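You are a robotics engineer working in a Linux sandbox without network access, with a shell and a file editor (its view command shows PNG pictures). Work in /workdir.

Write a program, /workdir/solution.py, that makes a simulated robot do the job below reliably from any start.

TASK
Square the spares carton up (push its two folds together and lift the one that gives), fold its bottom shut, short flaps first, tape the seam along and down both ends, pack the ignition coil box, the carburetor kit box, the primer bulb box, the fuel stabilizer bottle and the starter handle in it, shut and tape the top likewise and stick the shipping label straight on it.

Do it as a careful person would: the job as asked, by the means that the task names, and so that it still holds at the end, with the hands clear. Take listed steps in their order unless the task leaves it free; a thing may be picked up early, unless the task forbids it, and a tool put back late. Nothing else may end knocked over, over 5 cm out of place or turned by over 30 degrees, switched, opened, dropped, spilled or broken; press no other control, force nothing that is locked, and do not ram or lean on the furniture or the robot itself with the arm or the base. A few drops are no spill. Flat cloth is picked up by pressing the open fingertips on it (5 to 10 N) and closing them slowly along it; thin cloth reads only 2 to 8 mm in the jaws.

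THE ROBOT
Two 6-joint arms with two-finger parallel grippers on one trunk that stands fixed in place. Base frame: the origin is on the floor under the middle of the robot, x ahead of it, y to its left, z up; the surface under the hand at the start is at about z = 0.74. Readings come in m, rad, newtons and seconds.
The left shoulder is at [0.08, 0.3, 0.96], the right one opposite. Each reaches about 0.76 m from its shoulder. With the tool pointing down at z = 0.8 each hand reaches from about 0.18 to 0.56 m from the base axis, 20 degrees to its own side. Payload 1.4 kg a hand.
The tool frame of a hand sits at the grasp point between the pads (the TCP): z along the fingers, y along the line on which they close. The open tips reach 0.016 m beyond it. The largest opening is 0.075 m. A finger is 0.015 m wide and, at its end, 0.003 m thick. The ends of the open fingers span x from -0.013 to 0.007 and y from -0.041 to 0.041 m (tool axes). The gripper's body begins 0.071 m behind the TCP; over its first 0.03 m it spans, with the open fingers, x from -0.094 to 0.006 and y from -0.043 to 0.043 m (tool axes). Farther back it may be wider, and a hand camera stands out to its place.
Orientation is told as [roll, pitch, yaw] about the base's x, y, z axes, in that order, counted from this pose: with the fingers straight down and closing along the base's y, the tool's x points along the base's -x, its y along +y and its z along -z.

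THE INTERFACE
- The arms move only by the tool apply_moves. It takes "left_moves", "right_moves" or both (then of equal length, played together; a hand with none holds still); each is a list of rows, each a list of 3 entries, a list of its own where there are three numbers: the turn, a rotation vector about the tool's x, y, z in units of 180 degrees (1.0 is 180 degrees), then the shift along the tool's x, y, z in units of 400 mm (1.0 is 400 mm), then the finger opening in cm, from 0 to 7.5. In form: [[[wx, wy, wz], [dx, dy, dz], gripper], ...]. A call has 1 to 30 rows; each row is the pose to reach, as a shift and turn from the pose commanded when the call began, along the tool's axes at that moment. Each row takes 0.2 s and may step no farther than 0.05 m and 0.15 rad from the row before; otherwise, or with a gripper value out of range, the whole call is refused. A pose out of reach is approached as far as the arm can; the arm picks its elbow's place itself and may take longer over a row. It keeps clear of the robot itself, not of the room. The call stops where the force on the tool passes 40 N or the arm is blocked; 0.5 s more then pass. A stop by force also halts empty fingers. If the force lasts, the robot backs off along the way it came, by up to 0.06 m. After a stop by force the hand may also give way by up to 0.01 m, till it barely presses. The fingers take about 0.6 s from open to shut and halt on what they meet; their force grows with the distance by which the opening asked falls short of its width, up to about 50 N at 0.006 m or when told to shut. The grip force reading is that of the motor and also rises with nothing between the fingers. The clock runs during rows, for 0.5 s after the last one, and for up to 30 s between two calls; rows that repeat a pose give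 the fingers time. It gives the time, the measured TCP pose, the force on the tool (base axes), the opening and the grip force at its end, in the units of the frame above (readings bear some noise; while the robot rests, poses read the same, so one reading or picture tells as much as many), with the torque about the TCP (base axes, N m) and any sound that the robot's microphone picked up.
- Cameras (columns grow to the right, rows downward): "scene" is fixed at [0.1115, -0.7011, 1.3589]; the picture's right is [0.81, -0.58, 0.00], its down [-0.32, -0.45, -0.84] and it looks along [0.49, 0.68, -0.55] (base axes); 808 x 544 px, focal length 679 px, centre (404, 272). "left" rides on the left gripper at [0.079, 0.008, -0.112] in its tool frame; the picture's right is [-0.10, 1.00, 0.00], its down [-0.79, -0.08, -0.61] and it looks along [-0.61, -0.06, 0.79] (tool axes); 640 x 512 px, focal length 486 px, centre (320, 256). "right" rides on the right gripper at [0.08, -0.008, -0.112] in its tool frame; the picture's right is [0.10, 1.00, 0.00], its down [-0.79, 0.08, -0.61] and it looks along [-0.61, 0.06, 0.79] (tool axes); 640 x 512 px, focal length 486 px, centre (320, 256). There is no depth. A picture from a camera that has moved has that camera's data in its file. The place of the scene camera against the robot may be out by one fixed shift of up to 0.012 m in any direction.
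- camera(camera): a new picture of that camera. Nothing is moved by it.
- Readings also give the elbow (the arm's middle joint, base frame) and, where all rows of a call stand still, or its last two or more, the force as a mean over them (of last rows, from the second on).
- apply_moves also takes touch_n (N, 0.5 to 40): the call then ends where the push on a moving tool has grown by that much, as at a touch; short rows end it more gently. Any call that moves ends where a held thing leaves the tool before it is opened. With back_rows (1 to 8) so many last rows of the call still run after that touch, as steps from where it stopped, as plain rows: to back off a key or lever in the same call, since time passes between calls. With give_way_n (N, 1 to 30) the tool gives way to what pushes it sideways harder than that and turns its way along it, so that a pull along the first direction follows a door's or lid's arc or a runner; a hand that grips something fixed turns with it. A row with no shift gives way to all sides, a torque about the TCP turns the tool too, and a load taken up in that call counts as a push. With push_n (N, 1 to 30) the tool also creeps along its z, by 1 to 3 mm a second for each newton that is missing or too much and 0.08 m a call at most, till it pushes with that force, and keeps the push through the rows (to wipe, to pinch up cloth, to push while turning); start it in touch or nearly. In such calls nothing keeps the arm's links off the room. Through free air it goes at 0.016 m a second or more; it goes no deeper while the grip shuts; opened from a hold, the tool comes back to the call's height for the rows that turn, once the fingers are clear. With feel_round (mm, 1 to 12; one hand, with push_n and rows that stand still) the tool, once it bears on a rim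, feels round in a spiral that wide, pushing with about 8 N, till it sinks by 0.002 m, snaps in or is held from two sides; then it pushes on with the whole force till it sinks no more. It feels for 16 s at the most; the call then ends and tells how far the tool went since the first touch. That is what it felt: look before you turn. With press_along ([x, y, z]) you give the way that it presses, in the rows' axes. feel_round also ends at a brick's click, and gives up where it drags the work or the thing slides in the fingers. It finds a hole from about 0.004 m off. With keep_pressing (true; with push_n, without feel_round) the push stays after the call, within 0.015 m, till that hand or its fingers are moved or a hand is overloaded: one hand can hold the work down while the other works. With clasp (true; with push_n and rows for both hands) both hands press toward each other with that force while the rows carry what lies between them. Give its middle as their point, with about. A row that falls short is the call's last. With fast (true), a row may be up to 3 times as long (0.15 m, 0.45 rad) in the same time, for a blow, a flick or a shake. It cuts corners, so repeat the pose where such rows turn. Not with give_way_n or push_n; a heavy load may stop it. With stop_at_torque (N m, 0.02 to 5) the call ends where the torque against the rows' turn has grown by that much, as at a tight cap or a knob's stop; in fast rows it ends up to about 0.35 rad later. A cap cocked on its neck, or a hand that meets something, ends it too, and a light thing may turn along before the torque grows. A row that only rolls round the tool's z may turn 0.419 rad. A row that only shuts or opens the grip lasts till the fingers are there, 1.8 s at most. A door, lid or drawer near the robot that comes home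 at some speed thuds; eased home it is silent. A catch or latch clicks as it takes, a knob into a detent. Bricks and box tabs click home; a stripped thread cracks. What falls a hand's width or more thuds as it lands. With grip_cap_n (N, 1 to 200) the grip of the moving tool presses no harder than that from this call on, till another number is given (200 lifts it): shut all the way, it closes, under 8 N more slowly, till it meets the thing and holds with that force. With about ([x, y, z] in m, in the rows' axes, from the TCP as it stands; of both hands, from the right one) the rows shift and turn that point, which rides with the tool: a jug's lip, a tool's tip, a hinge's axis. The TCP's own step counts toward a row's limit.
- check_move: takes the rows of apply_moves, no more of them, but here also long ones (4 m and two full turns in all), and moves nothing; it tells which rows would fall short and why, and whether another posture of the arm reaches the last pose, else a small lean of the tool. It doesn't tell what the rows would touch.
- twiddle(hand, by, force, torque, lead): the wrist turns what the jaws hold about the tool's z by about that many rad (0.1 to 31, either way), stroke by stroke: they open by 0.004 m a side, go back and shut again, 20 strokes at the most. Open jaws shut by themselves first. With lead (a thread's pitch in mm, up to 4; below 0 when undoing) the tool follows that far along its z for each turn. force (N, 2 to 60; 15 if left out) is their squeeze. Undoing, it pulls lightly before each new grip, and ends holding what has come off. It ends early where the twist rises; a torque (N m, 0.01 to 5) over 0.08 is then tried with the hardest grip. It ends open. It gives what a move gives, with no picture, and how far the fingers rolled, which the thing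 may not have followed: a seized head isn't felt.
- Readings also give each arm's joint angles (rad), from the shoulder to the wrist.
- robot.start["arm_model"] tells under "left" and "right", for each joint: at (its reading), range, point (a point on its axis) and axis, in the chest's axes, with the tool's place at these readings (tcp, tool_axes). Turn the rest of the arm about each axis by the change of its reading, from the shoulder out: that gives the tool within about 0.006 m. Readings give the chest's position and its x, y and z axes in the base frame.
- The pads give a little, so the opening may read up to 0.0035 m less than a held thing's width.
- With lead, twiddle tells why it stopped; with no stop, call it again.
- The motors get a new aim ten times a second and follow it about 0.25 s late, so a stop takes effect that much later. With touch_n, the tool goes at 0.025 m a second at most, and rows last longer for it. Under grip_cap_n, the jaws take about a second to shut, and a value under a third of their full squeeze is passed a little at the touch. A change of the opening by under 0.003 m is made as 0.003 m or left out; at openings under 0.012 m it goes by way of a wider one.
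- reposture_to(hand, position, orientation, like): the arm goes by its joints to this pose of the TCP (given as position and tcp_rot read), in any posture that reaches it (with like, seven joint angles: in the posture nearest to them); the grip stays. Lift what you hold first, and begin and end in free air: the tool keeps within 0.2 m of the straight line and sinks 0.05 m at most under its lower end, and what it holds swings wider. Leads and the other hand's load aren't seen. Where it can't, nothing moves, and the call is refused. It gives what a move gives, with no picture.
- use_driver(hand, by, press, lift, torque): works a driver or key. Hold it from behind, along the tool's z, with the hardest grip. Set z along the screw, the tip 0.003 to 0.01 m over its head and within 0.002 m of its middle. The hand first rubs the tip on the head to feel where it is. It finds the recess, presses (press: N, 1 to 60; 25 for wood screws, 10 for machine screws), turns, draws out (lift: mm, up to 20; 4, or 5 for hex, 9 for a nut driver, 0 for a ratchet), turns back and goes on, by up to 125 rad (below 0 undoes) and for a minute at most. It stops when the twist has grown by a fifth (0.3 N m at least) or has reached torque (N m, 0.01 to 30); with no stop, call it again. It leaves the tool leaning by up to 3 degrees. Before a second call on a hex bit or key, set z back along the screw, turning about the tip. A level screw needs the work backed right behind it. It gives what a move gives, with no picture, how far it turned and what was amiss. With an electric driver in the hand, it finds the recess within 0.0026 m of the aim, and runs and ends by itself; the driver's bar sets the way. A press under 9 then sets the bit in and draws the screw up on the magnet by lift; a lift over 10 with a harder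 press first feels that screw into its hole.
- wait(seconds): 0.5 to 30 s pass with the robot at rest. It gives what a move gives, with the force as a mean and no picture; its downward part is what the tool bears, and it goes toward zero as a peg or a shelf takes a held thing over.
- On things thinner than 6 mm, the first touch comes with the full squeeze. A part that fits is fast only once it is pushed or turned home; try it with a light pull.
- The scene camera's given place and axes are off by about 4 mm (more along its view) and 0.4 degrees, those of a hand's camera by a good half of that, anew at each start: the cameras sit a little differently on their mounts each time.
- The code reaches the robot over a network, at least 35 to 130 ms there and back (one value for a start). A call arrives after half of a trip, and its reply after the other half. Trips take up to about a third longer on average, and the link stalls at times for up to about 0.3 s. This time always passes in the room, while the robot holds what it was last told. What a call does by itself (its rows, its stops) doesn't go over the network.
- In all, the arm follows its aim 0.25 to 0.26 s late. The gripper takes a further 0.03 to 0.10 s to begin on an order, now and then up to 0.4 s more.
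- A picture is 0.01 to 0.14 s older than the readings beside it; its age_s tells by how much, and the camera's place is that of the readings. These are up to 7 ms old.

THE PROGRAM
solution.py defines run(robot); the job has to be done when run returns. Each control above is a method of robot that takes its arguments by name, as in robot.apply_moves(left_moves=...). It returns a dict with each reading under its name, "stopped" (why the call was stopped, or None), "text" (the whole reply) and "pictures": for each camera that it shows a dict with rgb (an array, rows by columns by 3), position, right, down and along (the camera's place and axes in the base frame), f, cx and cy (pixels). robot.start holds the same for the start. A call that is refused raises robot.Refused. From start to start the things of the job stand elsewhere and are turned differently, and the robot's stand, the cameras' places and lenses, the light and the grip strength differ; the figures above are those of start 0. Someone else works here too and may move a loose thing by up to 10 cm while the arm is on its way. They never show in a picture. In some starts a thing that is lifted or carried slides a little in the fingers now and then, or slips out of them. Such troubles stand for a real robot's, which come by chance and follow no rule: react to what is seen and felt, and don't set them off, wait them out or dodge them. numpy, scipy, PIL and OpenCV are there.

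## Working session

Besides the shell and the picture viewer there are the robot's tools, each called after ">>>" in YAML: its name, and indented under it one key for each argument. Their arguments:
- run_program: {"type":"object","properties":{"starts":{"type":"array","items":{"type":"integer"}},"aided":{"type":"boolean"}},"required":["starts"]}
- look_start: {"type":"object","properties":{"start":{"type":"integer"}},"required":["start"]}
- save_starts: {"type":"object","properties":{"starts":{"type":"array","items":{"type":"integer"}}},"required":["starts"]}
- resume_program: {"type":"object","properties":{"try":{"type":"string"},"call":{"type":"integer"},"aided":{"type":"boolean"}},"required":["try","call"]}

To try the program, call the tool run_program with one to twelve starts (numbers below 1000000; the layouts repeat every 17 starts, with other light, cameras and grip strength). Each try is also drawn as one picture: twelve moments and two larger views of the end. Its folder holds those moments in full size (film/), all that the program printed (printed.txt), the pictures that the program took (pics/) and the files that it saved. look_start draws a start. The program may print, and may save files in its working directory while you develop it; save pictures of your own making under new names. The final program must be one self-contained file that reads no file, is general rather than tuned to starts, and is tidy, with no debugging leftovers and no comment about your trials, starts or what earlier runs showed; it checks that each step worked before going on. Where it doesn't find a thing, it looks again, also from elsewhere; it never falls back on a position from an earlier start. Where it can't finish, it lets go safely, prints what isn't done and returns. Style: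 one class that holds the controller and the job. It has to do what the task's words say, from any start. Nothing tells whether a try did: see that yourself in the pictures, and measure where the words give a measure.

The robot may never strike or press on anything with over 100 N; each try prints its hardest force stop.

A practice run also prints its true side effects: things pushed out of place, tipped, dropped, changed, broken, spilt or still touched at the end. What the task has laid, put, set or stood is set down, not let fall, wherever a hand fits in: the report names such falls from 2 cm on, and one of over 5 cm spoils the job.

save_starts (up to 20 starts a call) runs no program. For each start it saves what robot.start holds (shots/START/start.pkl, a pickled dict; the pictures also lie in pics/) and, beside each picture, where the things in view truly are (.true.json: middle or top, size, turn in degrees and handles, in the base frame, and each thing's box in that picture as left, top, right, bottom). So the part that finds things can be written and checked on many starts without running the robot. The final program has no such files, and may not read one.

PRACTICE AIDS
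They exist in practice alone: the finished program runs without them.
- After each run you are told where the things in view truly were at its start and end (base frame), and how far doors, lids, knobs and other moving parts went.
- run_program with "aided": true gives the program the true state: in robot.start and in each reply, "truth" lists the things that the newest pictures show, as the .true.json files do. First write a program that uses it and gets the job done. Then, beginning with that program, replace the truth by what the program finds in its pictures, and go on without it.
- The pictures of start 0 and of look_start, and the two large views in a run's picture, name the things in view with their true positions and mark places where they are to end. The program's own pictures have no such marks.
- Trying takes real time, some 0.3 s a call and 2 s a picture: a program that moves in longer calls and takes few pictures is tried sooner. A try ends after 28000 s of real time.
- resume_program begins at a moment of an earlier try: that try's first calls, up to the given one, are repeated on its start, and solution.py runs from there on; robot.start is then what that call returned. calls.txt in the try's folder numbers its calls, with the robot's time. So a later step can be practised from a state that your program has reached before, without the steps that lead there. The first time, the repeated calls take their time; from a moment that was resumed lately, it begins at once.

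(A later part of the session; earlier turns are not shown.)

```bash
cd /workdir; cat src/a_geo.py src/b_things.py
```

```text
"""Squares a flat carton up, shuts and tapes its bottom, packs it, shuts and tapes its top and labels it."""
import re
from functools import cache, reduce
from itertools import product
from types import SimpleNamespace

import cv2
import numpy as np
from scipy.optimize import least_squares
from scipy.spatial.transform import Rotation

HANDS = ("left", "right")
SIDE = {"left": 1, "right": -1}
OTHER = {"left": "right", "right": "left"}
X, Y, UP = np.eye(3)
ZERO = np.zeros(3)
DOWN = np.diag([-1.0, 1.0, -1.0])
CUBE = np.array(list(product((-1, 0, 1), repeat=3)))
TABLE = 0.74

# The arms: which of the seven readings are real joints, how stiff they are (N m / rad), the lag that
# their friction leaves (rad) and how far they give beyond what their motors read (rad / N m).
JOINTS = [0, 1, 3, 4, 5, 6]
STIFFNESS = np.array([80.0, 80.0, 80.0, 10.0, 10.0, 10.0])
FRICTION = np.array([0.007, 0.007, 0.010, 0.009, 0.007, 0.009])
FLEX = np.radians([0.09, 0.09, 0.12, 0.3, 0.3, 0.3])
TIP = np.array([-0.003, 0.0, 0.016])
COLUMN, ARM_BALLS = np.array([0.06, 0.3, 0.0]), 11


# ---------------------------------------------------------------- geometry

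def vec(*values):
    return np.array(values, float)


def norm(v):
    return np.linalg.norm(v, axis=-1)


def unit(v):
    return v / (norm(v)[..., None] + 1e-12)


def sin(degrees):
    return np.sin(np.radians(degrees))


def cos(degrees):
    return np.cos(np.radians(degrees))


def wrap(degrees, period=360):
    return (degrees + period / 2) % period - period / 2


def heading(v):
    return np.degrees(np.arctan2(v[1], v[0]))


def level(degrees):
    """The level unit vector with this heading."""
    return vec(cos(degrees), sin(degrees), 0)


def turn(rotvec):
    return Rotation.from_rotvec(rotvec).as_matrix()


def about(axis, degrees):
    return turn(np.multiply.outer(np.radians(degrees), axis))


def rotvec_of(R):
    return Rotation.from_matrix(R).as_rotvec()


def frame(z, x):
    """The axes with z as given and x as near to the given as can be."""
    z = unit(z)
    x = unit(x - z * (x @ z))
    return np.stack([x, np.cross(z, x), z], 1)


def box_distance(points, boxes):
    """Signed distances of points (..., 3) from boxes (centre, axes, half sizes): (..., boxes)."""
    centre, axes, half = (np.array(part) for part in zip(*boxes))
    local = points @ axes.transpose(1, 0, 2).reshape(3, -1) - np.einsum("bi,bij->bj", centre, axes).ravel()
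    out = np.abs(local.reshape(*points.shape[:-1], -1, 3)) - half
    beyond = np.maximum(out, 0)
    return np.sqrt(np.einsum("...i,...i", beyond, beyond)) + np.minimum(out.max(-1), 0)


def moved(boxes, origin, axes):
    return [(origin + axes @ c, axes @ R, half) for c, R, half in boxes]


# ---------------------------------------------------------------- arms

def make_arm(model, chest, chest_axes):
    """An arm's geometry in the base frame, with its errors: joint offsets (6), base shift (3), camera mount (6)."""
    axis = unit(np.array(model["axis"])[JOINTS] @ chest_axes)
    return SimpleNamespace(
        at=np.array(model["at"])[JOINTS], range=np.array(model["range"])[JOINTS],
        point=np.array(model["point"])[JOINTS] @ chest_axes + chest, axis=axis,
        skew=np.array([np.cross(np.eye(3), a) for a in axis]),
        tcp=np.array(model["tcp"]) @ chest_axes + chest,
        tool=Rotation.from_matrix((np.array(model["tool_axes"]) @ chest_axes).T).as_matrix(), error=np.zeros(15))


def forward(arm, q):
    """For joint angles (n, 6): the tool's places and axes, and a point on each joint's axis and its direction."""
    d = np.atleast_2d(q) - arm.at
    R, t = np.broadcast_to(np.eye(3), (len(d), 3, 3)), np.zeros((len(d), 3))
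    points, axes = [], []
    for i, K in enumerate(arm.skew):
        points.append(R @ arm.point[i] + t)
        axes.append(R @ arm.axis[i])
        R = R @ (np.eye(3) + np.sin(d[:, i, None, None]) * K + (1 - np.cos(d[:, i, None, None])) * (K @ K))
        t = points[-1] - R @ arm.point[i]
    return R @ arm.tcp + t, R @ arm.tool, np.stack(points, 1), np.stack(axes, 1)


def inverse(arm, p, R):
    """Joint angles for tool poses (n, 3), (n, 3, 3) in closed form, and how far inside their ranges they lie."""
    p, R = np.atleast_2d(p), R.reshape(-1, 3, 3)
    across, z0 = arm.axis[1], arm.tool[:, 2]
    out0 = np.cross(across, UP)

    def planar(v):
        return v @ out0 + 1j * v[2]

    wrist0 = arm.point[5] + arm.axis[5] * ((arm.point[4] - arm.point[5]) @ arm.axis[5])
    upper, fore = planar(arm.point[2] - arm.point[1]), planar(arm.point[3] - arm.point[2])
    wrist = p + R @ (arm.tool.T @ (wrist0 - arm.tcp)) - arm.point[0]
    swing = np.arctan2(wrist[:, 1], wrist[:, 0])
    out = np.stack([np.cos(swing), np.sin(swing), 0 * swing], 1)
    z = R[:, :, 2]
    pitch = -np.angle(((z * out).sum(1) + 1j * z[:, 2]) / planar(z0))
    span = ((wrist * out).sum(1) + 1j * wrist[:, 2] - planar(wrist0 - arm.point[3]) * np.exp(-1j * pitch)
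            - planar(arm.point[1] - arm.point[0]))
    stretch = (abs(span) ** 2 - abs(upper) ** 2 - abs(fore) ** 2) / (2 * abs(upper) * abs(fore))
    elbow = np.arccos(np.clip(stretch, -1, 1)) + np.angle(fore / upper)
    shoulder = -np.angle(span / (upper + fore * np.exp(-1j * elbow)))
    yaw = np.arcsin(np.clip((z * np.cross(UP, out)).sum(1), -1, 1)) - np.arcsin(z0 @ across)
    link = planar(arm.axis[4]) * np.exp(-1j * pitch)
    link = out * link.real[:, None] + UP * link.imag[:, None]
    roll = np.angle((arm.axis[4] @ (arm.tool[:, 0] + 1j * arm.tool[:, 1])) / (link * (R[:, :, 0] + 1j * R[:, :, 1])).sum(1))
    q = arm.at + np.stack([
        np.sign(arm.axis[0, 2]) * (swing - np.arctan2(out0[1], out0[0])), shoulder, elbow, pitch - shoulder - elbow,
        yaw * np.sign(np.cross(arm.axis[4], z0) @ across), roll * np.sign(arm.axis[5] @ z0)], 1)
    middle = arm.range.mean(1)
    q = (q - middle + np.pi) % (2 * np.pi) - np.pi + middle
    margin = np.minimum(q - arm.range[:, 0], arm.range[:, 1] - q).min(1)
    return q, np.min([margin, 1.2 * (0.99 - stretch), 3 * (norm(wrist[:, :2]) - 0.06)], 0)


def joint_torques(points, axes, at, force):
    """The torques about the joints of a force (n, 3) that acts at (n, 3)."""
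    return (np.cross(axes, at[:, None] - points) * np.reshape(force, (-1, 1, 3))).sum(2)


def own_weight(arm, q):
    """The torques of the arm's own weight about its joints."""
    p, R, P, A = forward(arm, q)
    lumps = np.stack([(P[:, 1] + P[:, 2]) / 2, P[:, 2], (P[:, 2] + P[:, 3]) / 2, P[:, 3], P[:, 4], P[:, 5],
                      p + R @ vec(-0.04, 0, -0.08)], 1)
    mass = (vec(2, 2, 3, 3, 4, 5, 6) > np.arange(6)[:, None]) * vec(1, 0.4, 0.6, 0.4, 0.4, 0.4, 0.7)
    lever = mass @ lumps - mass.sum(1)[:, None] * P
    return -9.81 * (A[..., 0] * lever[..., 1] - A[..., 1] * lever[..., 0])


def hand_balls(side, opening):
    """Balls (x, y, z, radius) in the tool's axes that fill the hand; the first four are the fingertips."""
    gap = opening / 200
    balls = [(x, s * (gap + 0.0015), 0.0135, 0.0025) for s in (-1, 1) for x in (-0.006, 0.0)]
    for z, back, radius in ((0.003, -0.011, 0.003), (-0.008, -0.016, 0.004), (-0.02, -0.03, 0.006),
                            (-0.034, -0.05, 0.008), (-0.048, -0.068, 0.01), (-0.062, -0.086, 0.011)):
        for x in np.linspace(back + radius, 0.006 - radius, int((0.006 - back) / (2.6 * radius)) + 1):
            balls += [(x, s * (gap + radius), z, radius) for s in (-1, 1)]
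    balls += [(x, y, -0.086, 0.017) for x in (-0.079, -0.044, -0.009) for y in (-0.029, 0, 0.029)]
    balls += [(-0.044, 0, -0.115, 0.034), (-0.044, 0, -0.15, 0.034)]
    balls += [(0.01, side * 0.004, -0.125, 0.012), (0.035, side * 0.006, -0.125, 0.009),
              (0.058, side * 0.007, -0.124, 0.009), (0.087, side * 0.008, -0.123, 0.021)]
    return np.array(balls)


def arm_balls(arm, q, carried):
    """Centres (n, m, 3) and radii (m) of the balls that fill the hand with what it carries, and the arm."""
    p, R, P, A = forward(arm, q)
    upper, fore = P[:, 2] - P[:, 1], P[:, 3] - P[:, 2]
    crank = 0.06 * unit(np.cross(fore, A[:, 1]))
    wrist = p + R @ vec(-0.044, 0, -0.167)
    links = [P[:, 1] + f * upper for f in (0.3, 0.55, 0.8, 1.0)]
    links += [P[:, 2] + f * fore + (1 - f) * crank for f in (0.2, 0.4, 0.6, 0.8, 1.0)]
    links += [(P[:, 3] + wrist) / 2, wrist + 0.055 * unit(P[:, 4] - wrist)]
    centres = np.concatenate([p[:, None] + carried[:, :3] @ R.transpose(0, 2, 1), np.stack(links, 1)], 1)
    return centres + arm.error[6:9], np.r_[carried[:, 3], 0.04, 0.04, 0.04, 0.048, 0.048, np.full(6, 0.038)]


def tool_turns(step=10, rolls=24):
    """Tool orientations spread evenly over all that point down or about level."""
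    count = int(41253 / step ** 2)
    height = 1 - 2 * (np.arange(count) + 0.5) / count
    aims = [frame(level(137.508 * i) * np.sqrt(1 - h * h) + h * UP, X + 0.01 * Y) for i, h in enumerate(height) if h < 0.1]
    return (np.array(aims)[:, None] @ turn(np.outer(np.arange(rolls) * 2 * np.pi / rolls, UP))).reshape(-1, 3, 3)


def touching(point, normal, R):
    """The TCP's place at which the shut fingertips, turned as R (..., 3, 3), touch a face at this point."""
    reach = 0.004 * np.abs(normal @ R[..., 0].T) + 0.003 * np.abs(normal @ R[..., 1].T)
    return point - R @ TIP + np.multiply.outer(reach, normal)


# ---------------------------------------------------------------- the things of the job

LENGTH, WIDTH, HEIGHT, CARD, FLAP = 0.21, 0.15, 0.096, 0.0035, 0.075
FLAT = vec((LENGTH + WIDTH) / 2 + CARD, HEIGHT / 2 + FLAP, 1)
BOTTOM, TOP = 0, 1
LONG, SHORT = (0, 2), (1, 3)
CREASE = (0.3, 0.23)
FURNITURE = [(vec(0.5, 0, TABLE - 0.05), np.eye(3), vec(0.6, 0.9, 0.05)),
             (vec(0.05, 0, 0.8), np.eye(3), vec(0.125, 0.445, 0.065)),
             (vec(0, 0, 1.3), np.eye(3), vec(0.05, 0.05, 0.5))]

# The tape gun as it lies on its side: x from the handle to the roller, z up from the table. The roller's middle is
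# given as it sags when the gun is held by its handle.
ROLLER, ROLLER_RADIUS = vec(0.1425, -0.048, 0.024), 0.012
ROLL, HANDLE = vec(0.039, 0.008, 0.031), vec(-0.0875, -0.0185, 0.0285)
GUN_BOXES = [(HANDLE, np.eye(3), vec(0.066, 0.011, 0.017)), (ROLL, np.eye(3), vec(0.05, 0.05, 0.027)),
             (vec(0.115, -0.027, 0.028), about(UP, -40), vec(0.047, 0.017, 0.028))]
GUN_BALLS = np.array([(*(HANDLE + x * X), 0.018) for x in (-0.05, -0.02, 0.01, 0.04)]
                     + [(*(ROLL + 0.036 * level(a) + z * UP), 0.018) for a in range(0, 360, 45) for z in (-0.012, 0.012)]
                     + [(*(ROLLER + vec(x, y, z)), 0.012) for x, y in ((0, 0), (-0.022, 0.016), (-0.045, 0.025))
                        for z in (-0.011, 0.007, 0.021)])
GUN_GRASP = vec(-0.04, -0.0185, 0.023), np.diag([1.0, -1.0, -1.0])

# How far the tape goes down the ends, and how the gun's nose leads (degrees) along the run from the seam's middle.
LEGS, LEANS = 0.031, ([-0.14, -0.1, -0.02, 0.1, 0.135], [5, 0, -5, -45, -52])


def make_spare(size, slot, stretch, width):
    size = vec(*size)
    balls = np.c_[CUBE[1::3] * (size - size[2]) / 2 + size[2] / 2 * UP, np.full(9, size[2] / 2 + 0.002)]
    return SimpleNamespace(size=size, slot=vec(*slot), stretch=stretch, width=width, squeeze=15, weight=0.7,
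                           middle=size[2] / 2 * UP, balls=balls)


# The spares in the order of packing: the size (the jaws close along y), the place on the carton's floor (along,
# across, up), and the stretch of x and the width at which to grip. What is tall goes to the middle, so that the
# short flaps can be creased down into the carton.
SPARES = {"carburetor kit box": make_spare((0.075, 0.048, 0.024), (-0.045, -0.032, 0), (-0.024, 0.024), 0.048),
          "fuel stabilizer bottle": make_spare((0.088, 0.044, 0.026), (0.046, -0.032, 0), (-0.026, 0.006), 0.044),
          "ignition coil box": make_spare((0.085, 0.052, 0.036), (0, 0.031, 0), (-0.02, 0.02), 0.052),
          "primer bulb box": make_spare((0.05, 0.04, 0.032), (0, -0.037, 0.026), (-0.008, 0.008), 0.04),
          "starter handle": make_spare((0.044, 0.078, 0.02), (0, 0.027, 0.036), (0.01, 0.01), 0.026)}
WARES = SPARES | {"tape gun": SimpleNamespace(width=0.023, squeeze=200, weight=4.5, middle=vec(0.022, -0.006, 0.028), balls=GUN_BALLS)}

# The label's feeder has its front toward -y, and the label juts out over it.
LABEL, LABEL_END, PEEL = vec(0.076, 0.114, 0), vec(0, -0.083, 0.075), vec(0, -0.072, 0.054)
PINCH, LABEL_ASIDE = 0.014, 0.028
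LABEL_BOX = (LABEL_END + LABEL[1] / 2 * Y, np.eye(3), LABEL / 2 + 0.0002 * UP)
SHAPES = {name: [(spare.size[2] / 2 * UP, np.eye(3), spare.size / 2)] for name, spare in SPARES.items()}
SHAPES["starter handle"] = [(vec(-0.012, 0, 0.01), np.eye(3), vec(0.01, 0.039, 0.01)),
                            (vec(0.01, 0, 0.01), np.eye(3), vec(0.012, 0.0105, 0.008))]
SHAPES["tape gun"] = GUN_BOXES
SHAPES["label feeder"] = [(0.0375 * UP, np.eye(3), vec(0.06, 0.059, 0.0375)), LABEL_BOX]
SHAPES["leaflet"] = [(vec(0, -0.048, 0.133), about(X, 70), vec(0.21, 0.141, 0.003)),
                     (vec(0, 0.03, 0.09), np.eye(3), vec(0.15, 0.065, 0.09))]
SHAPES["unknown"] = [(vec(0.3, 0, 0.8), np.eye(3), vec(0.8, 0.9, 0.05)), (vec(0.7, 0, 0.8), np.eye(3), vec(0.36, 0.9, 0.2))]


def disc(centre, radius, half_height):
    return [(centre, about(UP, a), vec(radius * cos(11), radius * sin(15), half_height)) for a in range(0, 180, 30)]


# What the things look like: their parts, each with its colours. The first colour tells the thing from the others.
LOOKS = {name: [([(*SHAPES[name][0][:2], SHAPES[name][0][2] - 0.0006)], key + " grey white")]
         for name, key in zip(SPARES, ("green", "red", "blue", "orange card", "dark"))}
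LOOKS["fuel stabilizer bottle"] = [([(vec(-0.01, 0, 0.013), np.eye(3), vec(0.0335, 0.0215, 0.0105)),
                                     (vec(0.0335, 0, 0.013), np.eye(3), vec(0.0095, 0.0087, 0.008))], "red grey white"),
                                   ([(vec(-0.01, 0, 0.025), np.eye(3), vec(0.0245, 0.0137, 0.001))], "white")]
LOOKS["starter handle"] = [([(vec(-0.012, 0, 0.0115), np.eye(3), vec(0.0085, 0.0365, 0.005))]
                            + [(vec(0.008, s * 0.005, 0.011), about(UP, -s * 17), vec(0.012, 0.005, 0.005)) for s in (-1, 1)], "dark")]
LOOKS["leaflet"] = [(SHAPES["leaflet"][:1], "white card")]
LOOKS["label feeder"] = [([(vec(0, 0.003, 0.0365), np.eye(3), vec(0.0575, 0.053, 0.036)), LABEL_BOX], "dark grey white"),
                         ([LABEL_BOX], "white")]
LOOKS["tape gun"] = [([(HANDLE, np.eye(3), vec(0.065, 0.01, 0.015))], "red"), (disc(ROLL, 0.053, 0.024), "card red orange")]


def make_thing(origin, axes):
    return SimpleNamespace(origin=origin, axes=axes)


def make_carton(origin, axes, skew=90.0):
    """A carton: x along it, z to its top, the front wall at +y. Flaps: bottom and top of front, right, back, left."""
    return SimpleNamespace(origin=origin, axes=axes, skew=skew, flaps=np.zeros((2, 4)), taped=())


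def altered(thing, **changes):
    return SimpleNamespace(**{**vars(thing), **changes})


def shifted(thing, change):
    """The thing, shifted by x, y and turned about the upright by so many degrees."""
    return altered(thing, origin=thing.origin + vec(*change[:2], 0), axes=about(UP, change[2]) @ thing.axes)


def bent(carton, end, flaps, angle):
    angles = carton.flaps.copy()
    angles[end, list(flaps)] = angle
    return altered(carton, flaps=angles)


def walls(carton):
    """For each wall: its middle, the direction along it, the direction into the carton and half its length."""
    rise = WIDTH * vec(cos(carton.skew), -sin(carton.skew), 0)
    a, b = -LENGTH / 2 * X, LENGTH / 2 * X
    corners = carton.origin + (np.array([a, b, b + rise, a + rise, a]) - rise / 2) @ carton.axes.T
    along = unit(np.diff(corners, axis=0))
    inward = np.cross(along, carton.axes[:, 2])
    return (corners[:-1] + corners[1:]) / 2 - inward * CARD / 2, along, inward, vec(LENGTH, WIDTH, LENGTH, WIDTH) / 2


def flap_frame(carton, end, wall, angle):
    """A flap's hinge, the direction from there to its edge, and its outer face's normal."""
    middle, _, inward, _ = walls(carton)
    out = (2 * end - 1) * carton.axes[:, 2]
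    hinge = middle[wall] + out * (HEIGHT / 2 - CARD * (wall % 2))
    return hinge, out * cos(angle) + inward[wall] * sin(angle), out * sin(angle) - inward[wall] * cos(angle)


def panels(carton):
    """The four walls, the four bottom flaps and the four top flaps as boxes."""
    middle, along, inward, half = walls(carton)
    z, rim = carton.axes[:, 2], HEIGHT / 2 - CARD * (np.arange(4) % 2)
    boxes = [(middle[i], np.stack([along[i], z, inward[i]], 1), vec(half[i], rim[i], CARD / 2)) for i in range(4)]
    for end, i in product((BOTTOM, TOP), range(4)):
        out, c, s = (2 * end - 1) * z, cos(carton.flaps[end, i]), sin(carton.flaps[end, i])
        edge = out * c + inward[i] * s
        boxes.append((middle[i] + out * rim[i] + edge * FLAP / 2, np.stack([along[i], edge, out * s - inward[i] * c], 1),
                      vec(half[i] - 0.003, FLAP / 2, CARD / 2)))
    return boxes


def lowest(boxes):
    return min(c[2] - np.abs(R[2]) @ half for c, R, half in boxes)


def standing(carton, **changes):
    """The carton, changed, at the height at which it rests on the table."""
    carton = altered(carton, **changes)
    return altered(carton, origin=carton.origin + (TABLE - lowest(panels(carton))) * UP)


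def flat_carton(x, y, bearing):
    """The carton as it lies flat on its front wall; the fold that gives points along the bearing."""
    return standing(make_carton(vec(x, y, 0), about(UP, bearing) @ about(X, -90), 2.0))


def opened(carton, skew):
    """The carton with its walls at this angle and its front wall where it was."""
    return altered(carton, skew=skew, origin=carton.origin + walls(carton)[0][0] - walls(altered(carton, skew=skew))[0][0])


def parts_of(name, thing):
    """What a thing looks like where it is: boxes and their colours."""
    if name == "carton":
        return [(panels(thing), "card")]
    return [(moved(boxes, thing.origin, thing.axes), colours) for boxes, colours in LOOKS[name]]


def lying(name, spot, axes, floor=TABLE):
    """A thing that is turned so and rests on a floor, with its origin over the spot."""
    return make_thing(vec(*spot[:2], floor - lowest(moved(SHAPES[name], ZERO, axes))), axes)


def twins(name, thing):
    """The poses in which a spare looks much as in this one."""
    flipped = altered(thing, origin=thing.origin + thing.axes @ (-0.024 * X * (name == "starter handle")))
    return [shifted(thing, (0, 0, 90)), shifted(flipped, (0, 0, 180))] * bool(name in SPARES and thing.axes[2, 2] > 0.5)


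def apart(a, b):
    """How far two poses of a small thing differ."""
    return norm(a.origin - b.origin) + 0.04 * norm(rotvec_of(a.axes.T @ b.axes))


def gripping(thing, grasp):
    """The tool's pose for a grasp, which is its place and axes in the thing's own."""
    return thing.origin + thing.axes @ grasp[0], thing.axes @ grasp[1]


def gun_pose(grasp, roller, travel, lean):
    """The tool pose that puts the roller here, rolling along travel, with the gun's nose leading by lean degrees."""
    axes = frame(np.cross(UP, travel), travel * sin(lean) - UP * cos(lean))
    return gripping(make_thing(roller - axes @ ROLLER, axes), grasp)


def seam(carton, toward=150):
    """The middle of the carton's upper face, and the direction along it."""
    along = level(heading(carton.axes[:, 0]))
    return carton.origin + (HEIGHT + CARD) / 2 * UP, along * np.sign(along @ level(toward))


def tape_way(carton):
    """The roller's way up one end, along the seam and down the other: runs from the middle, places, normals."""
    top, along = seam(carton)
    half, chamfer, way = LENGTH / 2 + CARD, 0.006, []
    for s in (-1, 1):
        corner, part = top + s * (half - chamfer) * along - chamfer * UP, []
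        for a in (0, 30, 60, 90):
            normal = UP * cos(a) + s * along * sin(a)
            part.append((s * (half - chamfer + 0.02 * np.radians(a)), corner + (chamfer + ROLLER_RADIUS) * normal, normal))
        part.append((part[-1][0] + s * (LEGS - chamfer), part[-1][1] - (LEGS - chamfer) * UP, normal))
        way += part[::s]
    runs, places, normals = (np.array(part) for part in zip(*way))
    fine = np.arange(runs[0], runs[-1], 0.001)
    places, normals = (np.stack([np.interp(fine, runs, part) for part in v.T], 1) for v in (places, normals))
    return fine, places, unit(normals)
```

```bash
cd /workdir; cat src/d_move.py src/h_tape.py
```

```text
class Packer:
    """The controller of both arms, and the job."""

    def __init__(self, robot):
        self.robot, self.reading = robot, robot.start
        chest, chest_axes = np.array(self.reading["chest position"]), np.array(self.reading["chest axes"])
        self.arm = {h: make_arm(self.reading["arm_model"][h], chest, chest_axes) for h in HANDS}
        self.hand = {h: SimpleNamespace(grip=7.5) for h in HANDS}
        self.turns, self.random, self.failures = tool_turns(), np.random.default_rng(0), 0
        self.things, self.carton, self.maybe, self.scene_error, self.tints = {}, None, [], np.zeros(6), {}
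        self.table = self.across = self.slanted = None
        self.heard, self.bad_runs, self.empty_grip = "", 0, 0.0
        self.fallen, self.homes, self.sealed = None, {}, set()
        for h in HANDS:
            (p, R), (eye, axes) = self.read_pose(h), camera_pose(self.reading["pictures"][h])
            self.arm[h].mount = (eye - p) @ R, R.T @ axes
            self.hold(h)
            self.resync(h)

    # ------------------------------------------------------------ where the arms are

    def angles(self, h):
        return np.array(self.reading[h + "_joint angles"])[JOINTS]

    def commanded(self, h):
        """The pose that the motors are aiming at, from the torques that they give."""
        arm, q = self.arm[h], self.angles(h)
        p, _, P, A = forward(arm, q)
        torques = joint_torques(P, A, p, self.reading[h + "_ft_force"]) + A @ self.reading[h + "_wrist_torque"]
        p, R, _, _ = forward(arm, q - torques / STIFFNESS)
        return p[0], R[0]

    def read_pose(self, h):
        turned = Rotation.from_euler("xyz", self.reading[h + "_tcp_rot"]).as_matrix()
        return np.array(self.reading[h + "_position"]), turned @ DOWN

    def load_torques(self, h, q, push):
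        """The torques about the joints of what the hand carries and of the answer to its push."""
        hand = self.hand[h]
        p, R, P, A = forward(self.arm[h], q)
        return joint_torques(P, A, p + R @ hand.middle, -hand.weight * UP) - joint_torques(P, A, p + R @ hand.contact, push)

    def posture(self, h):
        """The joint angles as they truly are."""
        arm, q = self.arm[h], self.angles(h)
        return q + arm.error[:6] + FLEX * (own_weight(arm, q) + self.load_torques(h, q, self.hand[h].push))[0]

    def pose_at(self, h, q):
        p, R, _, _ = forward(self.arm[h], q)
        return p[0] + self.arm[h].error[6:9], R[0]

    def pose(self, h):
        return self.pose_at(h, self.posture(h))

    def aim(self, h):
        return self.pose_at(h, self.hand[h].q)

    def point(self, h):
        """Where the point that the hand works with is."""
        p, R = self.pose(h)
        return p + R @ self.hand[h].contact

    def felt(self, h):
        """The force with which the hand pushes, from how far it has stayed behind its aim."""
        hand = self.hand[h]
        p, R, P, A = forward(self.arm[h], hand.q)
        levers = np.cross(A[0], p + R @ hand.contact - P[0]) / (STIFFNESS * FRICTION)[:, None]
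        return hand.push + np.linalg.lstsq(levers, (hand.q - self.posture(h)) / FRICTION, rcond=None)[0]

    def solve(self, h, p, R):
        return inverse(self.arm[h], p - self.arm[h].error[6:9], R)

    def resync(self, h):
        hand = self.hand[h]
        hand.push, hand.lag, hand.trim = ZERO, np.zeros(6), np.zeros(6)
        hand.q, hand.command = self.posture(h), self.read_pose(h)

    def hold(self, h, name=None, grasp=None):
        """Notes what a hand holds, and how."""
        hand = self.hand[h]
        hand.load, hand.grasp, hand.weight, hand.middle, hand.contact, hand.held = name, grasp, 0.0, ZERO, TIP, np.zeros((0, 4))
        if name in WARES:
            ware, (place, axes) = WARES[name], grasp
            hand.weight, hand.middle = ware.weight, (ware.middle - place) @ axes
            hand.contact = (ROLLER - place) @ axes if name == "tape gun" else TIP
            hand.held = np.c_[(ware.balls[:, :3] - place) @ axes, ware.balls[:, 3]]

    def held_thing(self, h, grasp=None):
        (p, R), (place, axes) = self.pose(h), grasp or self.hand[h].grasp
        return make_thing(p - R @ axes.T @ place, R @ axes.T)

    def check_holds(self):
        """Notes what has left a hand as lying on the table below it."""
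        for h, hand in self.hand.items():
            if hand.load in WARES and self.reading[h + "_width"] < WARES[hand.load].width - 0.012:
                name, thing = hand.load, self.held_thing(h)
                self.things[name], self.fallen = lying(name, thing.origin, about(UP, heading(thing.axes[:, 0]))), (name, h)
                self.hold(h)
                raise RuntimeError(f"the {name} has slipped out of the {h} hand")
            if hand.load == "label" and self.reading[h + "_grasp_force"] < 1.12 * self.empty_grip:
                self.hold(h)
                raise RuntimeError("the label isn't between the fingers")

    # ------------------------------------------------------------ moving

    def play(self, rows, **options):
        """Runs {hand: (postures, grips, pushes)}, with aims that make up for load, friction and the arms' errors."""
        aims, lags = {}, {}
        for h, (q, grip, push) in rows.items():
            arm, hand = self.arm[h], self.hand[h]
            load, lags[h] = self.load_torques(h, q, push), [hand.lag]
            for step in np.diff(q, axis=0, prepend=[hand.q]):
                lags[h].append(np.clip(lags[h][-1] + step / 0.002, -1, 1))
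            motors = (q - arm.error[:6] - FLEX * (own_weight(arm, q) + load) - load / STIFFNESS
                      + FRICTION * lags[h][1:] + hand.trim)
            p, R, _, _ = forward(arm, np.clip(motors, arm.range[:, 0] + 0.01, arm.range[:, 1] - 0.01))
            aims[h] = np.r_[[hand.command[0]], p], np.r_[[hand.command[1]], R]
        shifts = {h: np.diff(p, axis=0) for h, (p, _) in aims.items()}
        turns = {h: rotvec_of(R[:-1].transpose(0, 2, 1) @ R[1:]) for h, (_, R) in aims.items()}
        parts = np.max([np.maximum(norm(shifts[h]) / 0.048, norm(turns[h]) / 0.145) for h in rows], 0).astype(int) + 1
        index, share = np.repeat(np.arange(len(parts)), parts), np.concatenate([np.arange(1, n + 1) / n for n in parts])
        aims = {h: (p[index] + shifts[h][index] * share[:, None], R[index] @ turn(turns[h][index] * share[:, None]))
                for h, (p, R) in aims.items()}
        first = 0
        while first < len(index):
            steps = {}
            for h, (p, R) in aims.items():
                p0, R0 = self.hand[h].command
                steps[h] = rotvec_of(R0.T @ R[first:first + 30]) / np.pi, (p[first:first + 30] - p0) @ R0 / 0.4
            wide = np.flatnonzero(np.max([norm(w) for w, _ in steps.values()], 0) > 0.9)
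            count = wide[0] if len(wide) else min(30, len(index) - first)
            self.reading = self.robot.apply_moves(**options, **{
                h + "_moves": [[w[k].tolist(), d[k].tolist(), float(rows[h][1][index[first + k]])] for k in range(count)]
                for h, (w, d) in steps.items()})
            self.heard += " ".join(re.findall("heard: .*", self.reading["text"]))
            short = re.search(r"out of reach.*?row (\d+)", self.reading["text"])
            first += int(short[1]) if short else count
            for h, (q, grip, push) in rows.items():
                hand, k = self.hand[h], index[first - 1]
                hand.q, hand.grip, hand.push, hand.lag = q[k], grip[k], push[k], lags[h][k + 1]
                hand.command = aims[h][0][first - 1], aims[h][1][first - 1]
            reset = [h for h in HANDS if self.reading["stopped"] or f"{h} hand out of reach" in self.reading["text"]]
            for h in reset:
                self.resync(h)
            self.check_holds()
            if reset:
                return False
        return True

    def move(self, ways, speed=0.12, hold=0, strict=True, **options):
        """Moves along straight lines through {hand: [(p, R, grip, push), ...]}; what is left out or None stays."""
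        last = {h: (*self.aim(h), self.hand[h].grip, self.hand[h].push) for h in ways}
        rows = {h: [] for h in ways}
        for i in range(max(len(way) for way in ways.values())):
            ends = {}
            for h, way in ways.items():
                given = (*way[min(i, len(way) - 1)], None, None, None)
                ends[h] = [old if new is None else new for old, new in zip(last[h], given)]
            turns = {h: rotvec_of(last[h][1].T @ ends[h][1]) for h in ways}
            count = 1 + int(max(max(norm(ends[h][0] - last[h][0]) / (0.2 * speed), norm(turns[h]) / min(0.12, 2 * speed),
                                    norm(ends[h][3] - last[h][3]) / 2.5) for h in ways))
            for h, share in product(ways, np.arange(1, count + 1) / count):
                (p0, R0, _, f0), (p1, _, grip, f1) = last[h], ends[h]
                rows[h].append((p0 + (p1 - p0) * share, R0 @ turn(turns[h] * share), grip, f0 + (f1 - f0) * share))
            last = ends
        for h in ways:
            p, R, grip, push = (np.array(part) for part in zip(*rows[h] + rows[h][-1:] * hold))
            q, margin = self.solve(h, p, R)
            if margin.min() < min(-0.04, margin[0] - 0.02):
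                raise RuntimeError(f"the {h} hand can't reach where it has to go")
            rows[h] = q, grip, push
        if not self.play(rows, **options) and strict:
            raise RuntimeError(self.reading["stopped"] or "a hand fell short of its way")

    def settle(self, *hands, within=0.0012):
        """Trims the aims till the hands have come to rest where they should."""
        for _ in range(3):
            rows = {}
            for h in hands:
                hand, (p, R) = self.hand[h], self.aim(h)
                if norm(self.point(h) - p - R @ hand.contact) > within:
                    miss = hand.q - self.posture(h)
                    hand.trim = hand.trim + np.where(np.abs(miss) > 0.0015, miss, 0)
                    rows[h] = np.array([hand.q] * 2), [hand.grip] * 2, np.array([hand.push] * 2)
            if not rows or not self.play(rows):
                return

    def nudge(self, h, shift=ZERO, grip=None, push=None, **options):
        self.move({h: [(self.aim(h)[0] + shift, None, grip, push)]}, **options)

    def wait(self, seconds):
        self.reading = self.robot.wait(seconds=seconds)

    # ------------------------------------------------------------ keeping clear

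    def obstacles(self, *without):
        things = {name: moved(SHAPES[name], thing.origin, thing.axes) for name, thing in self.things.items()}
        things["carton"] = panels(self.carton) if self.carton else []
        return FURNITURE + [box for name, boxes in things.items() if name not in without for box in boxes]

    def balls(self, h, q=None, grip=None):
        hand = self.hand[h]
        carried = np.r_[hand_balls(SIDE[h], hand.grip if grip is None else grip), hand.held]
        return arm_balls(self.arm[h], hand.q if q is None else q, carried)

    @staticmethod
    def gaps(balls, boxes, other=None):
        """How far each ball (n, m) is from the boxes and from the other arm's balls."""
        centres, radii = balls
        low, high = centres.min((0, 1)) - 0.09, centres.max((0, 1)) + 0.09
        near = [b for b in boxes if (np.abs(b[0] - (low + high) / 2) < (high - low) / 2 + np.abs(b[1]) @ b[2]).all()]
        gap = box_distance(centres, near).min(-1) if near else np.full(centres.shape[:2], 0.1)
        if other is not None:
            there, sizes = other[0][0], other[1]
            square = (centres ** 2).sum(-1)[..., None] - 2 * centres @ there.T + (there ** 2).sum(-1)
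            gap = np.minimum(gap, (np.sqrt(np.maximum(square, 0)) - sizes).min(-1) - 0.008)
        hand = centres[:, :-ARM_BALLS]
        columns = np.hypot(hand[..., 0] - COLUMN[0], np.abs(hand[..., 1]) - COLUMN[1]) - 0.075
        gap[:, :-ARM_BALLS] = np.minimum(gap[:, :-ARM_BALLS], columns + np.maximum(hand[..., 2] - 1.05, 0))
        return gap - radii

    def ease(self, h, p, R, grip, boxes, touched=(), other=None):
        """Rates tool poses: 1 and more is at ease, under 0 is out of reach or in the way of something.

        The fingertips may touch the boxes named so, and the rest of the hand needs less room the nearer it is to them."""
        q, margin = self.solve(h, p, R)
        rating = (margin - 0.02) / 0.12
        for chunk in np.array_split(np.flatnonzero(rating > 0), 1 + (rating > 0).sum() // 200):
            if len(chunk):
                balls = self.balls(h, q[chunk], grip)
                away = norm(balls[0][0][:, None] - balls[0][0][:4]).min(1)
                need = np.minimum(0.002 + 0.2 * away, 0.015)
                room = np.minimum(self.gaps(balls, boxes, other) / np.maximum(need, 0.006),
                                  np.where(away > 0, (self.gaps(balls, touched) + 0.001) / need, 9))
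                rating[chunk] = np.minimum(rating[chunk], room.min(1))
        return rating

    def best(self, h, stages, costs, grip=0):
        """The best candidate and its worth. A stage: the candidates' poses, the boxes to avoid and to touch, other balls."""
        rating, costs = np.full(len(costs), 1.3), costs + 0.15 * min(self.failures, 4) * self.random.random(len(costs))
        for p, R, *_ in stages:
            rating = np.minimum(rating, (self.solve(h, p, R)[1] - 0.02) / 0.12)
        order = np.argsort(costs - rating)
        order = order[rating[order] > 0]
        found, worth = None, -np.inf
        for first in range(0, len(order), 150):
            keep = order[first:first + 150]
            for p, R, *around in stages:
                keep = keep[(rating[keep] > 0) & (rating[keep] - costs[keep] > worth)]
                if len(keep):
                    rating[keep] = np.minimum(rating[keep], self.ease(h, p[keep], R[keep], grip, *around))
            for k in keep[rating[keep] > 0]:
                if rating[k] - costs[k] > worth:
                    found, worth = k, rating[k] - costs[k]
        return found, worth

    def share(self, options, stages_of):
        """The best of several options {hand: its part in a job}, with each hand's candidate, and its worth."""
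        found, worth = None, -np.inf
        for option in options:
            alone = {h: self.best(h, *stages_of(option, h)) for h in option}
            first = min(option, key=lambda h: alone[h][1])
            picks, least = {first: alone[first][0]}, alone[first][1]
            if least > worth and OTHER[first] in option:
                k, (stages, costs) = picks[first], stages_of(option, OTHER[first])
                others = [self.balls(first, self.solve(first, p[k], R[k])[0], 0) for p, R, *_ in stages_of(option, first)[0]]
                picks[OTHER[first]], second = self.best(OTHER[first], [(*s, other) for s, other in zip(stages, others)], costs)
                least = min(least, second)
            if least > worth:
                found, worth = (option, picks), least
        return found, worth

    def route(self, h, goal, grip, without=()):
        """Postures that lead to the goal posture clear of everything, or None."""
        start, boxes, other = self.hand[h].q, self.obstacles(*without), self.balls(OTHER[h])
        grip, limits = max(grip, self.hand[h].grip), self.arm[h].range
        ends = self.balls(h, np.array([start, goal]), grip)
        end_gaps = self.gaps(ends, boxes, other)

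        def line(a, b):
            return np.linspace(a, b, int(np.abs(b - a).max() / 0.04) + 2)[1:]

        def margins(q):
            return inverse(self.arm[h], *forward(self.arm[h], q)[:2])[1]

        def free(a, b):
            balls = self.balls(h, line(a, b), grip)
            need = np.min([gap - 0.002 + 0.15 * norm(balls[0] - at) for at, gap in zip(ends[0], end_gaps)], 0)
            clear = (self.gaps(balls, boxes, other) > np.minimum(need, 0.022)).all(1)
            return np.logical_and.accumulate(clear & (margins(line(a, b)) > min(0.08, least) - 0.01))

        def backed_off(q):
            p, R = self.pose_at(h, q)
            shifts = [d * way for d in (0.04, 0.08, 0.15) for way in (UP, -R[:, 2], unit(UP - R[:, 2]))]
            near, margin = self.solve(h, p + np.array(shifts), np.array([R] * len(shifts)))
            return [[q]] + [[q, n] for n in near[margin > 0.02] if free(q, n)[-1]]

        def length(nodes):
            return np.abs(np.diff(nodes, axis=0) * vec(2, 2, 1.5, 1, 1, 0.8)).max(1).sum()

        def grow(tree, toward):
            branch = min(tree, key=lambda way: np.abs(way[-1] - toward).sum())
            steps = free(branch[-1], toward)
            if steps.any():
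                tree.append(branch + [line(branch[-1], toward)[steps][-1]])
            return steps[-1]

        def search():
            trees = backed_off(start), backed_off(goal)
            for way in sorted((a + [b[-1]] + b[::-1] for a, b in product(*trees)), key=length):
                if all(free(a, b)[-1] for a, b in zip(way, way[1:])):
                    return way
            for i in range(400):
                a, b = trees[i % 2], trees[1 - i % 2]
                around = (a[-1][-1], (start + goal) / 2)[self.random.integers(2)] + vec(0, -0.15, -0.15, 0.15, 0, 0)
                grow(a, np.clip(self.random.normal(around, 0.45), limits[:, 0] + 0.05, limits[:, 1] - 0.05))
                if grow(b, a[-1][-1]):
                    return trees[0][-1] + trees[1][-1][::-1]
            return None

        least = margins(np.array([start, goal])).min()
        if free(start, goal)[-1]:
            return line(start, goal)
        way, found = search(), []
        while way and len(way) > 1:
            skip = next((k for k in range(len(way) - 1, 1, -1) if free(way[0], way[k])[-1]), 1)
            found, way = found + list(line(way[0], way[skip])), way[skip:]
        return np.array(found) if found else None

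    def travel(self, h, p, R, grip=None, without=()):
        """Takes a hand to a pose through free air."""
        hand = self.hand[h]
        grip = hand.grip if grip is None else grip
        goal, margin = self.solve(h, p, R)
        for _ in range(3):
            way = self.route(h, goal[0], grip, without) if margin[0] > -0.02 else None
            if way is None:
                break
            way = np.r_[[hand.q], way]
            places, axes, _, _ = forward(self.arm[h], way)
            steps = np.max([norm(np.diff(places, axis=0)) / 0.045, np.abs(np.diff(way, axis=0)).max(1) / 0.14,
                            norm(rotvec_of(axes[:-1].transpose(0, 2, 1) @ axes[1:])) / 0.135], 0)
            run = np.r_[0, np.cumsum(steps + 1e-9)]
            at = np.r_[np.linspace(0, max(run[-1] - 0.4, 0), int(run[-1]) + 2)[1:], run[-1]]
            q = np.stack([np.interp(at, run, joint) for joint in way.T], 1)
            hand.trim = np.zeros(6)
            if self.play({h: (q, [grip] * len(q), np.zeros((len(q), 3)))}):
                return
        raise RuntimeError(f"the {h} hand found no free way")

    def reach(self, ways):
        """Takes the hands to the beginnings of their ways on the carton, in whichever order works."""
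        for first in sorted(ways, key=lambda h: norm(self.aim(OTHER[h])[0] - ways[h][0][0]), reverse=True):
            if len(ways) > 1 and self.route(first, self.solve(first, *ways[first][0][:2])[0][0], ways[first][0][2]) is not None:
                break
        else:
            self.park(OTHER[first])
        for h in sorted(ways, key=lambda h: h != first):
            self.travel(h, *ways[h][0][:3])
        self.check_carton()

    def back_off(self, h):
        """Takes a hand's push off, and the hand a little way back from what it touches."""
        (p, R), ways = self.pose(h), unit(np.delete(CUBE, 13, 0))
        worth = ways @ unit(UP - R[:, 2] - unit(self.hand[h].push))
        for distance in (0.01, 0.02, 0.04):
            q, margin = self.solve(h, p + distance * ways, np.array([R] * len(ways)))
            gaps = self.gaps(self.balls(h, q), self.obstacles(), self.balls(OTHER[h])).min(1)
            worth = worth + 40 * np.minimum(gaps, 0.015) + 20 * np.minimum(margin, 0)
        self.move({h: [(p, R, None, ZERO), (p + 0.04 * ways[worth.argmax()],)]}, speed=0.05, strict=False)

    def park(self, h):
        out = 35 * SIDE[h]
        self.travel(h, COLUMN * vec(1, SIDE[h], 1) + 0.25 * level(out) + 1.05 * UP, about(UP, out) @ about(Y, -25) @ DOWN)

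    # ------------------------------------------------------------ taping

    def hold_flaps(self, end, force=15.0):
        """The left hand's open fingers lay both long flaps down, near the end at which the tape will arrive."""
        top, along = seam(self.carton)
        R = frame(-along * sin(38) - UP * cos(38), along)
        way = [(touching(top + 0.068 * along + (0.056 * cos(a) + gap) * UP, UP, R), R, min(7.5, 200 * (0.076 - 0.056 * sin(a))),
                -UP * push) for a, gap, push in [(35, 0.035, 0), (35, 0.005, 0)] + [(a, 0, (a - 40) / 5) for a in range(45, 91, 9)]]
        self.travel("left", *way[0][:3])
        self.check_carton()
        self.maybe = [self.carton]
        self.move({"left": way[1:] + [(None, None, None, -force * UP)]}, speed=0.04, hold=2)
        flaps = self.carton.flaps.copy()
        flaps[end] = 90
        self.carton = altered(self.carton, flaps=flaps)

    def tape(self, end):
        """Tapes a seam, puts the gun back and looks whether the flaps stay down."""
        if end not in self.sealed:
            self.roll_tape(end)
        self.park("left")
        if "tape gun" in self.homes:
            if not self.hand["right"].load:
                self.take("right", "tape gun", GUN_GRASP)
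            self.put("right", self.homes["tape gun"])
        self.see_carton()
        if end not in self.sealed or end not in self.carton.taped:
            self.sealed.discard(end)
            raise RuntimeError("the tape has a gap, or doesn't hold the flaps down")
        self.bad_runs = 0

    def roll_tape(self, end):
        """Rolls the tape on from end to end and cuts it, while the left hand holds the flaps and the carton.

        The tape rips off the roll as long as it is being laid, and it snaps where it ends."""
        self.stand(end, self.slanted)
        self.park("left")
        self.take("right", "tape gun", GUN_GRASP)
        self.hold_flaps(end)
        self.trace("held")  #D
        (top, along), (runs, places, normals) = seam(self.carton), tape_way(self.carton)
        across, shift = np.cross(UP, along), np.zeros(3)
        places = places + (0, 0, 0.007, -0.007)[self.bad_runs % 4] * across
        forces = np.interp(np.abs(runs), [0.07, 0.085, 0.143, 0.155], [5, 3, 3, 5])

        def at(k, gap=0.0, force=1.0, ahead=0.0, drag=0.0, lean=None):
            onward = np.cross(across, normals[k])
            lean = np.interp(runs[k] + ahead, *LEANS) if lean is None else lean
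            p, R = gun_pose(self.hand["right"].grasp, places[k] + shift + gap * normals[k] + ahead * onward, along, lean)
            return p, R, 0, drag * onward - force * forces[k] * normals[k]

        def backed(way, **options):
            down = self.hand["left"].push[2] * UP
            self.move({"right": way, "left": [(None, None, None, down - 0.7 * w[3] * vec(1, 1, 0)) for w in way]},
                      strict=False, **options)

        def roll(goal):
            before, urge = -9, 0.0
            for _ in range(30):
                off = self.point("right") - places - shift
                k = np.argmin(norm(off - np.outer(off @ across, across)))
                pull = self.felt("right") @ np.cross(across, normals[k])
                print(f"   #{self.n} run {runs[k]:.3f} n {off[k] @ normals[k] * 1e3:.1f} side {(off[k] + shift) @ across * 1e3:.1f} Fn {-self.felt('right') @ normals[k]:.1f} drag {pull:.1f} w {self.reading['right_width']}")  #D
                if runs[k] > goal - 0.005:
                    return
                before, urge = k, (urge + 1) * (k < before + 4)
                shift[:] -= 0.3 * across * ((off[k] + shift) @ across)
                if forces[k] > 4.5:
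                    shift[:] += 0.7 * normals[k] * np.clip(off[k] @ normals[k], -0.005, 0.005)
                step = min(np.clip(0.085 - abs(runs[k]), 0.011, 0.03), goal - runs[k])
                backed([at(k, ahead=step * f / 3, drag=1 + min(urge, 6)) for f in (1, 2, 3)], speed=0.05)
            raise RuntimeError("the tape gun doesn't roll on")

        self.travel("right", *at(0, 0.025)[:3])
        self.see_held("right")  #D
        self.settle("right", within=0.002)
        self.heard, self.bad_runs = "", self.bad_runs + 1
        backed([at(0, 0.008, 0), at(0, force=1.1)], speed=0.03, hold=3)
        shift += along * np.clip((self.point("right") - places[0]) @ along, -0.015, 0.015)
        self.trace("touch")  #D
        if "rip" not in self.sounds():
            raise RuntimeError("the tape didn't stick")
        roll(-0.02)
        self.trace("half")  #D
        self.hold_aside([self.balls("right", self.solve("right", *at(k)[:2])[0]) for k in np.searchsorted(runs, [-0.02, 0.03, 0.08, 0.12, runs[-1]])])
        roll(runs[-1])
        broken = "snap" in self.sounds()
        for lean in range(-45, -19, 5):
            backed([at(-1, lean=lean)], speed=0.05)
            if "snap" in self.sounds():
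                self.sealed |= set() if broken else {end}
                break
        self.carton = altered(self.carton, taped={*self.carton.taped, end})
        backed([at(-1, 0, 0, lean=lean), at(-1, 0.03, 0, lean=lean)], speed=0.04)
        self.move({"left": [(None, None, None, ZERO), (self.aim("left")[0] + 0.03 * UP,)]}, speed=0.06)

    def sounds(self):
        """What has been heard since this was last asked."""
        heard, self.heard = self.heard, ""
        return heard

    def hold_aside(self, gun_ways):
        """The left hand leaves the seam, which the tape holds by now, and presses on the carton beside it."""
        (top, along), (p, R) = seam(self.carton), self.aim("left")
        side, boxes = np.cross(along, UP), self.obstacles("carton")
        self.move({"left": [(p, R, None, ZERO), (p + 0.012 * UP,), (p + 0.012 * UP + 0.04 * side - 0.04 * R[:, 2],)]}, speed=0.06)
        spots = touching(top + 0.055 * side - 0.03 * along, UP, self.turns)
        k, _ = self.best("left", [(spots + rise * UP, self.turns, boxes, panels(self.carton), other)
                                  for rise, other in [(0.03, gun_ways[0])] + [(0, other) for other in gun_ways]],
                         0.5 * (1 + self.turns[:, 2, 2]))
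        if k is None:
            raise RuntimeError("the left hand can't hold the carton beside the seam")
        self.travel("left", spots[k] + 0.03 * UP, self.turns[k], 0)
        self.move({"left": [(spots[k],), (None, None, None, -12 * UP)]}, speed=0.05)
```

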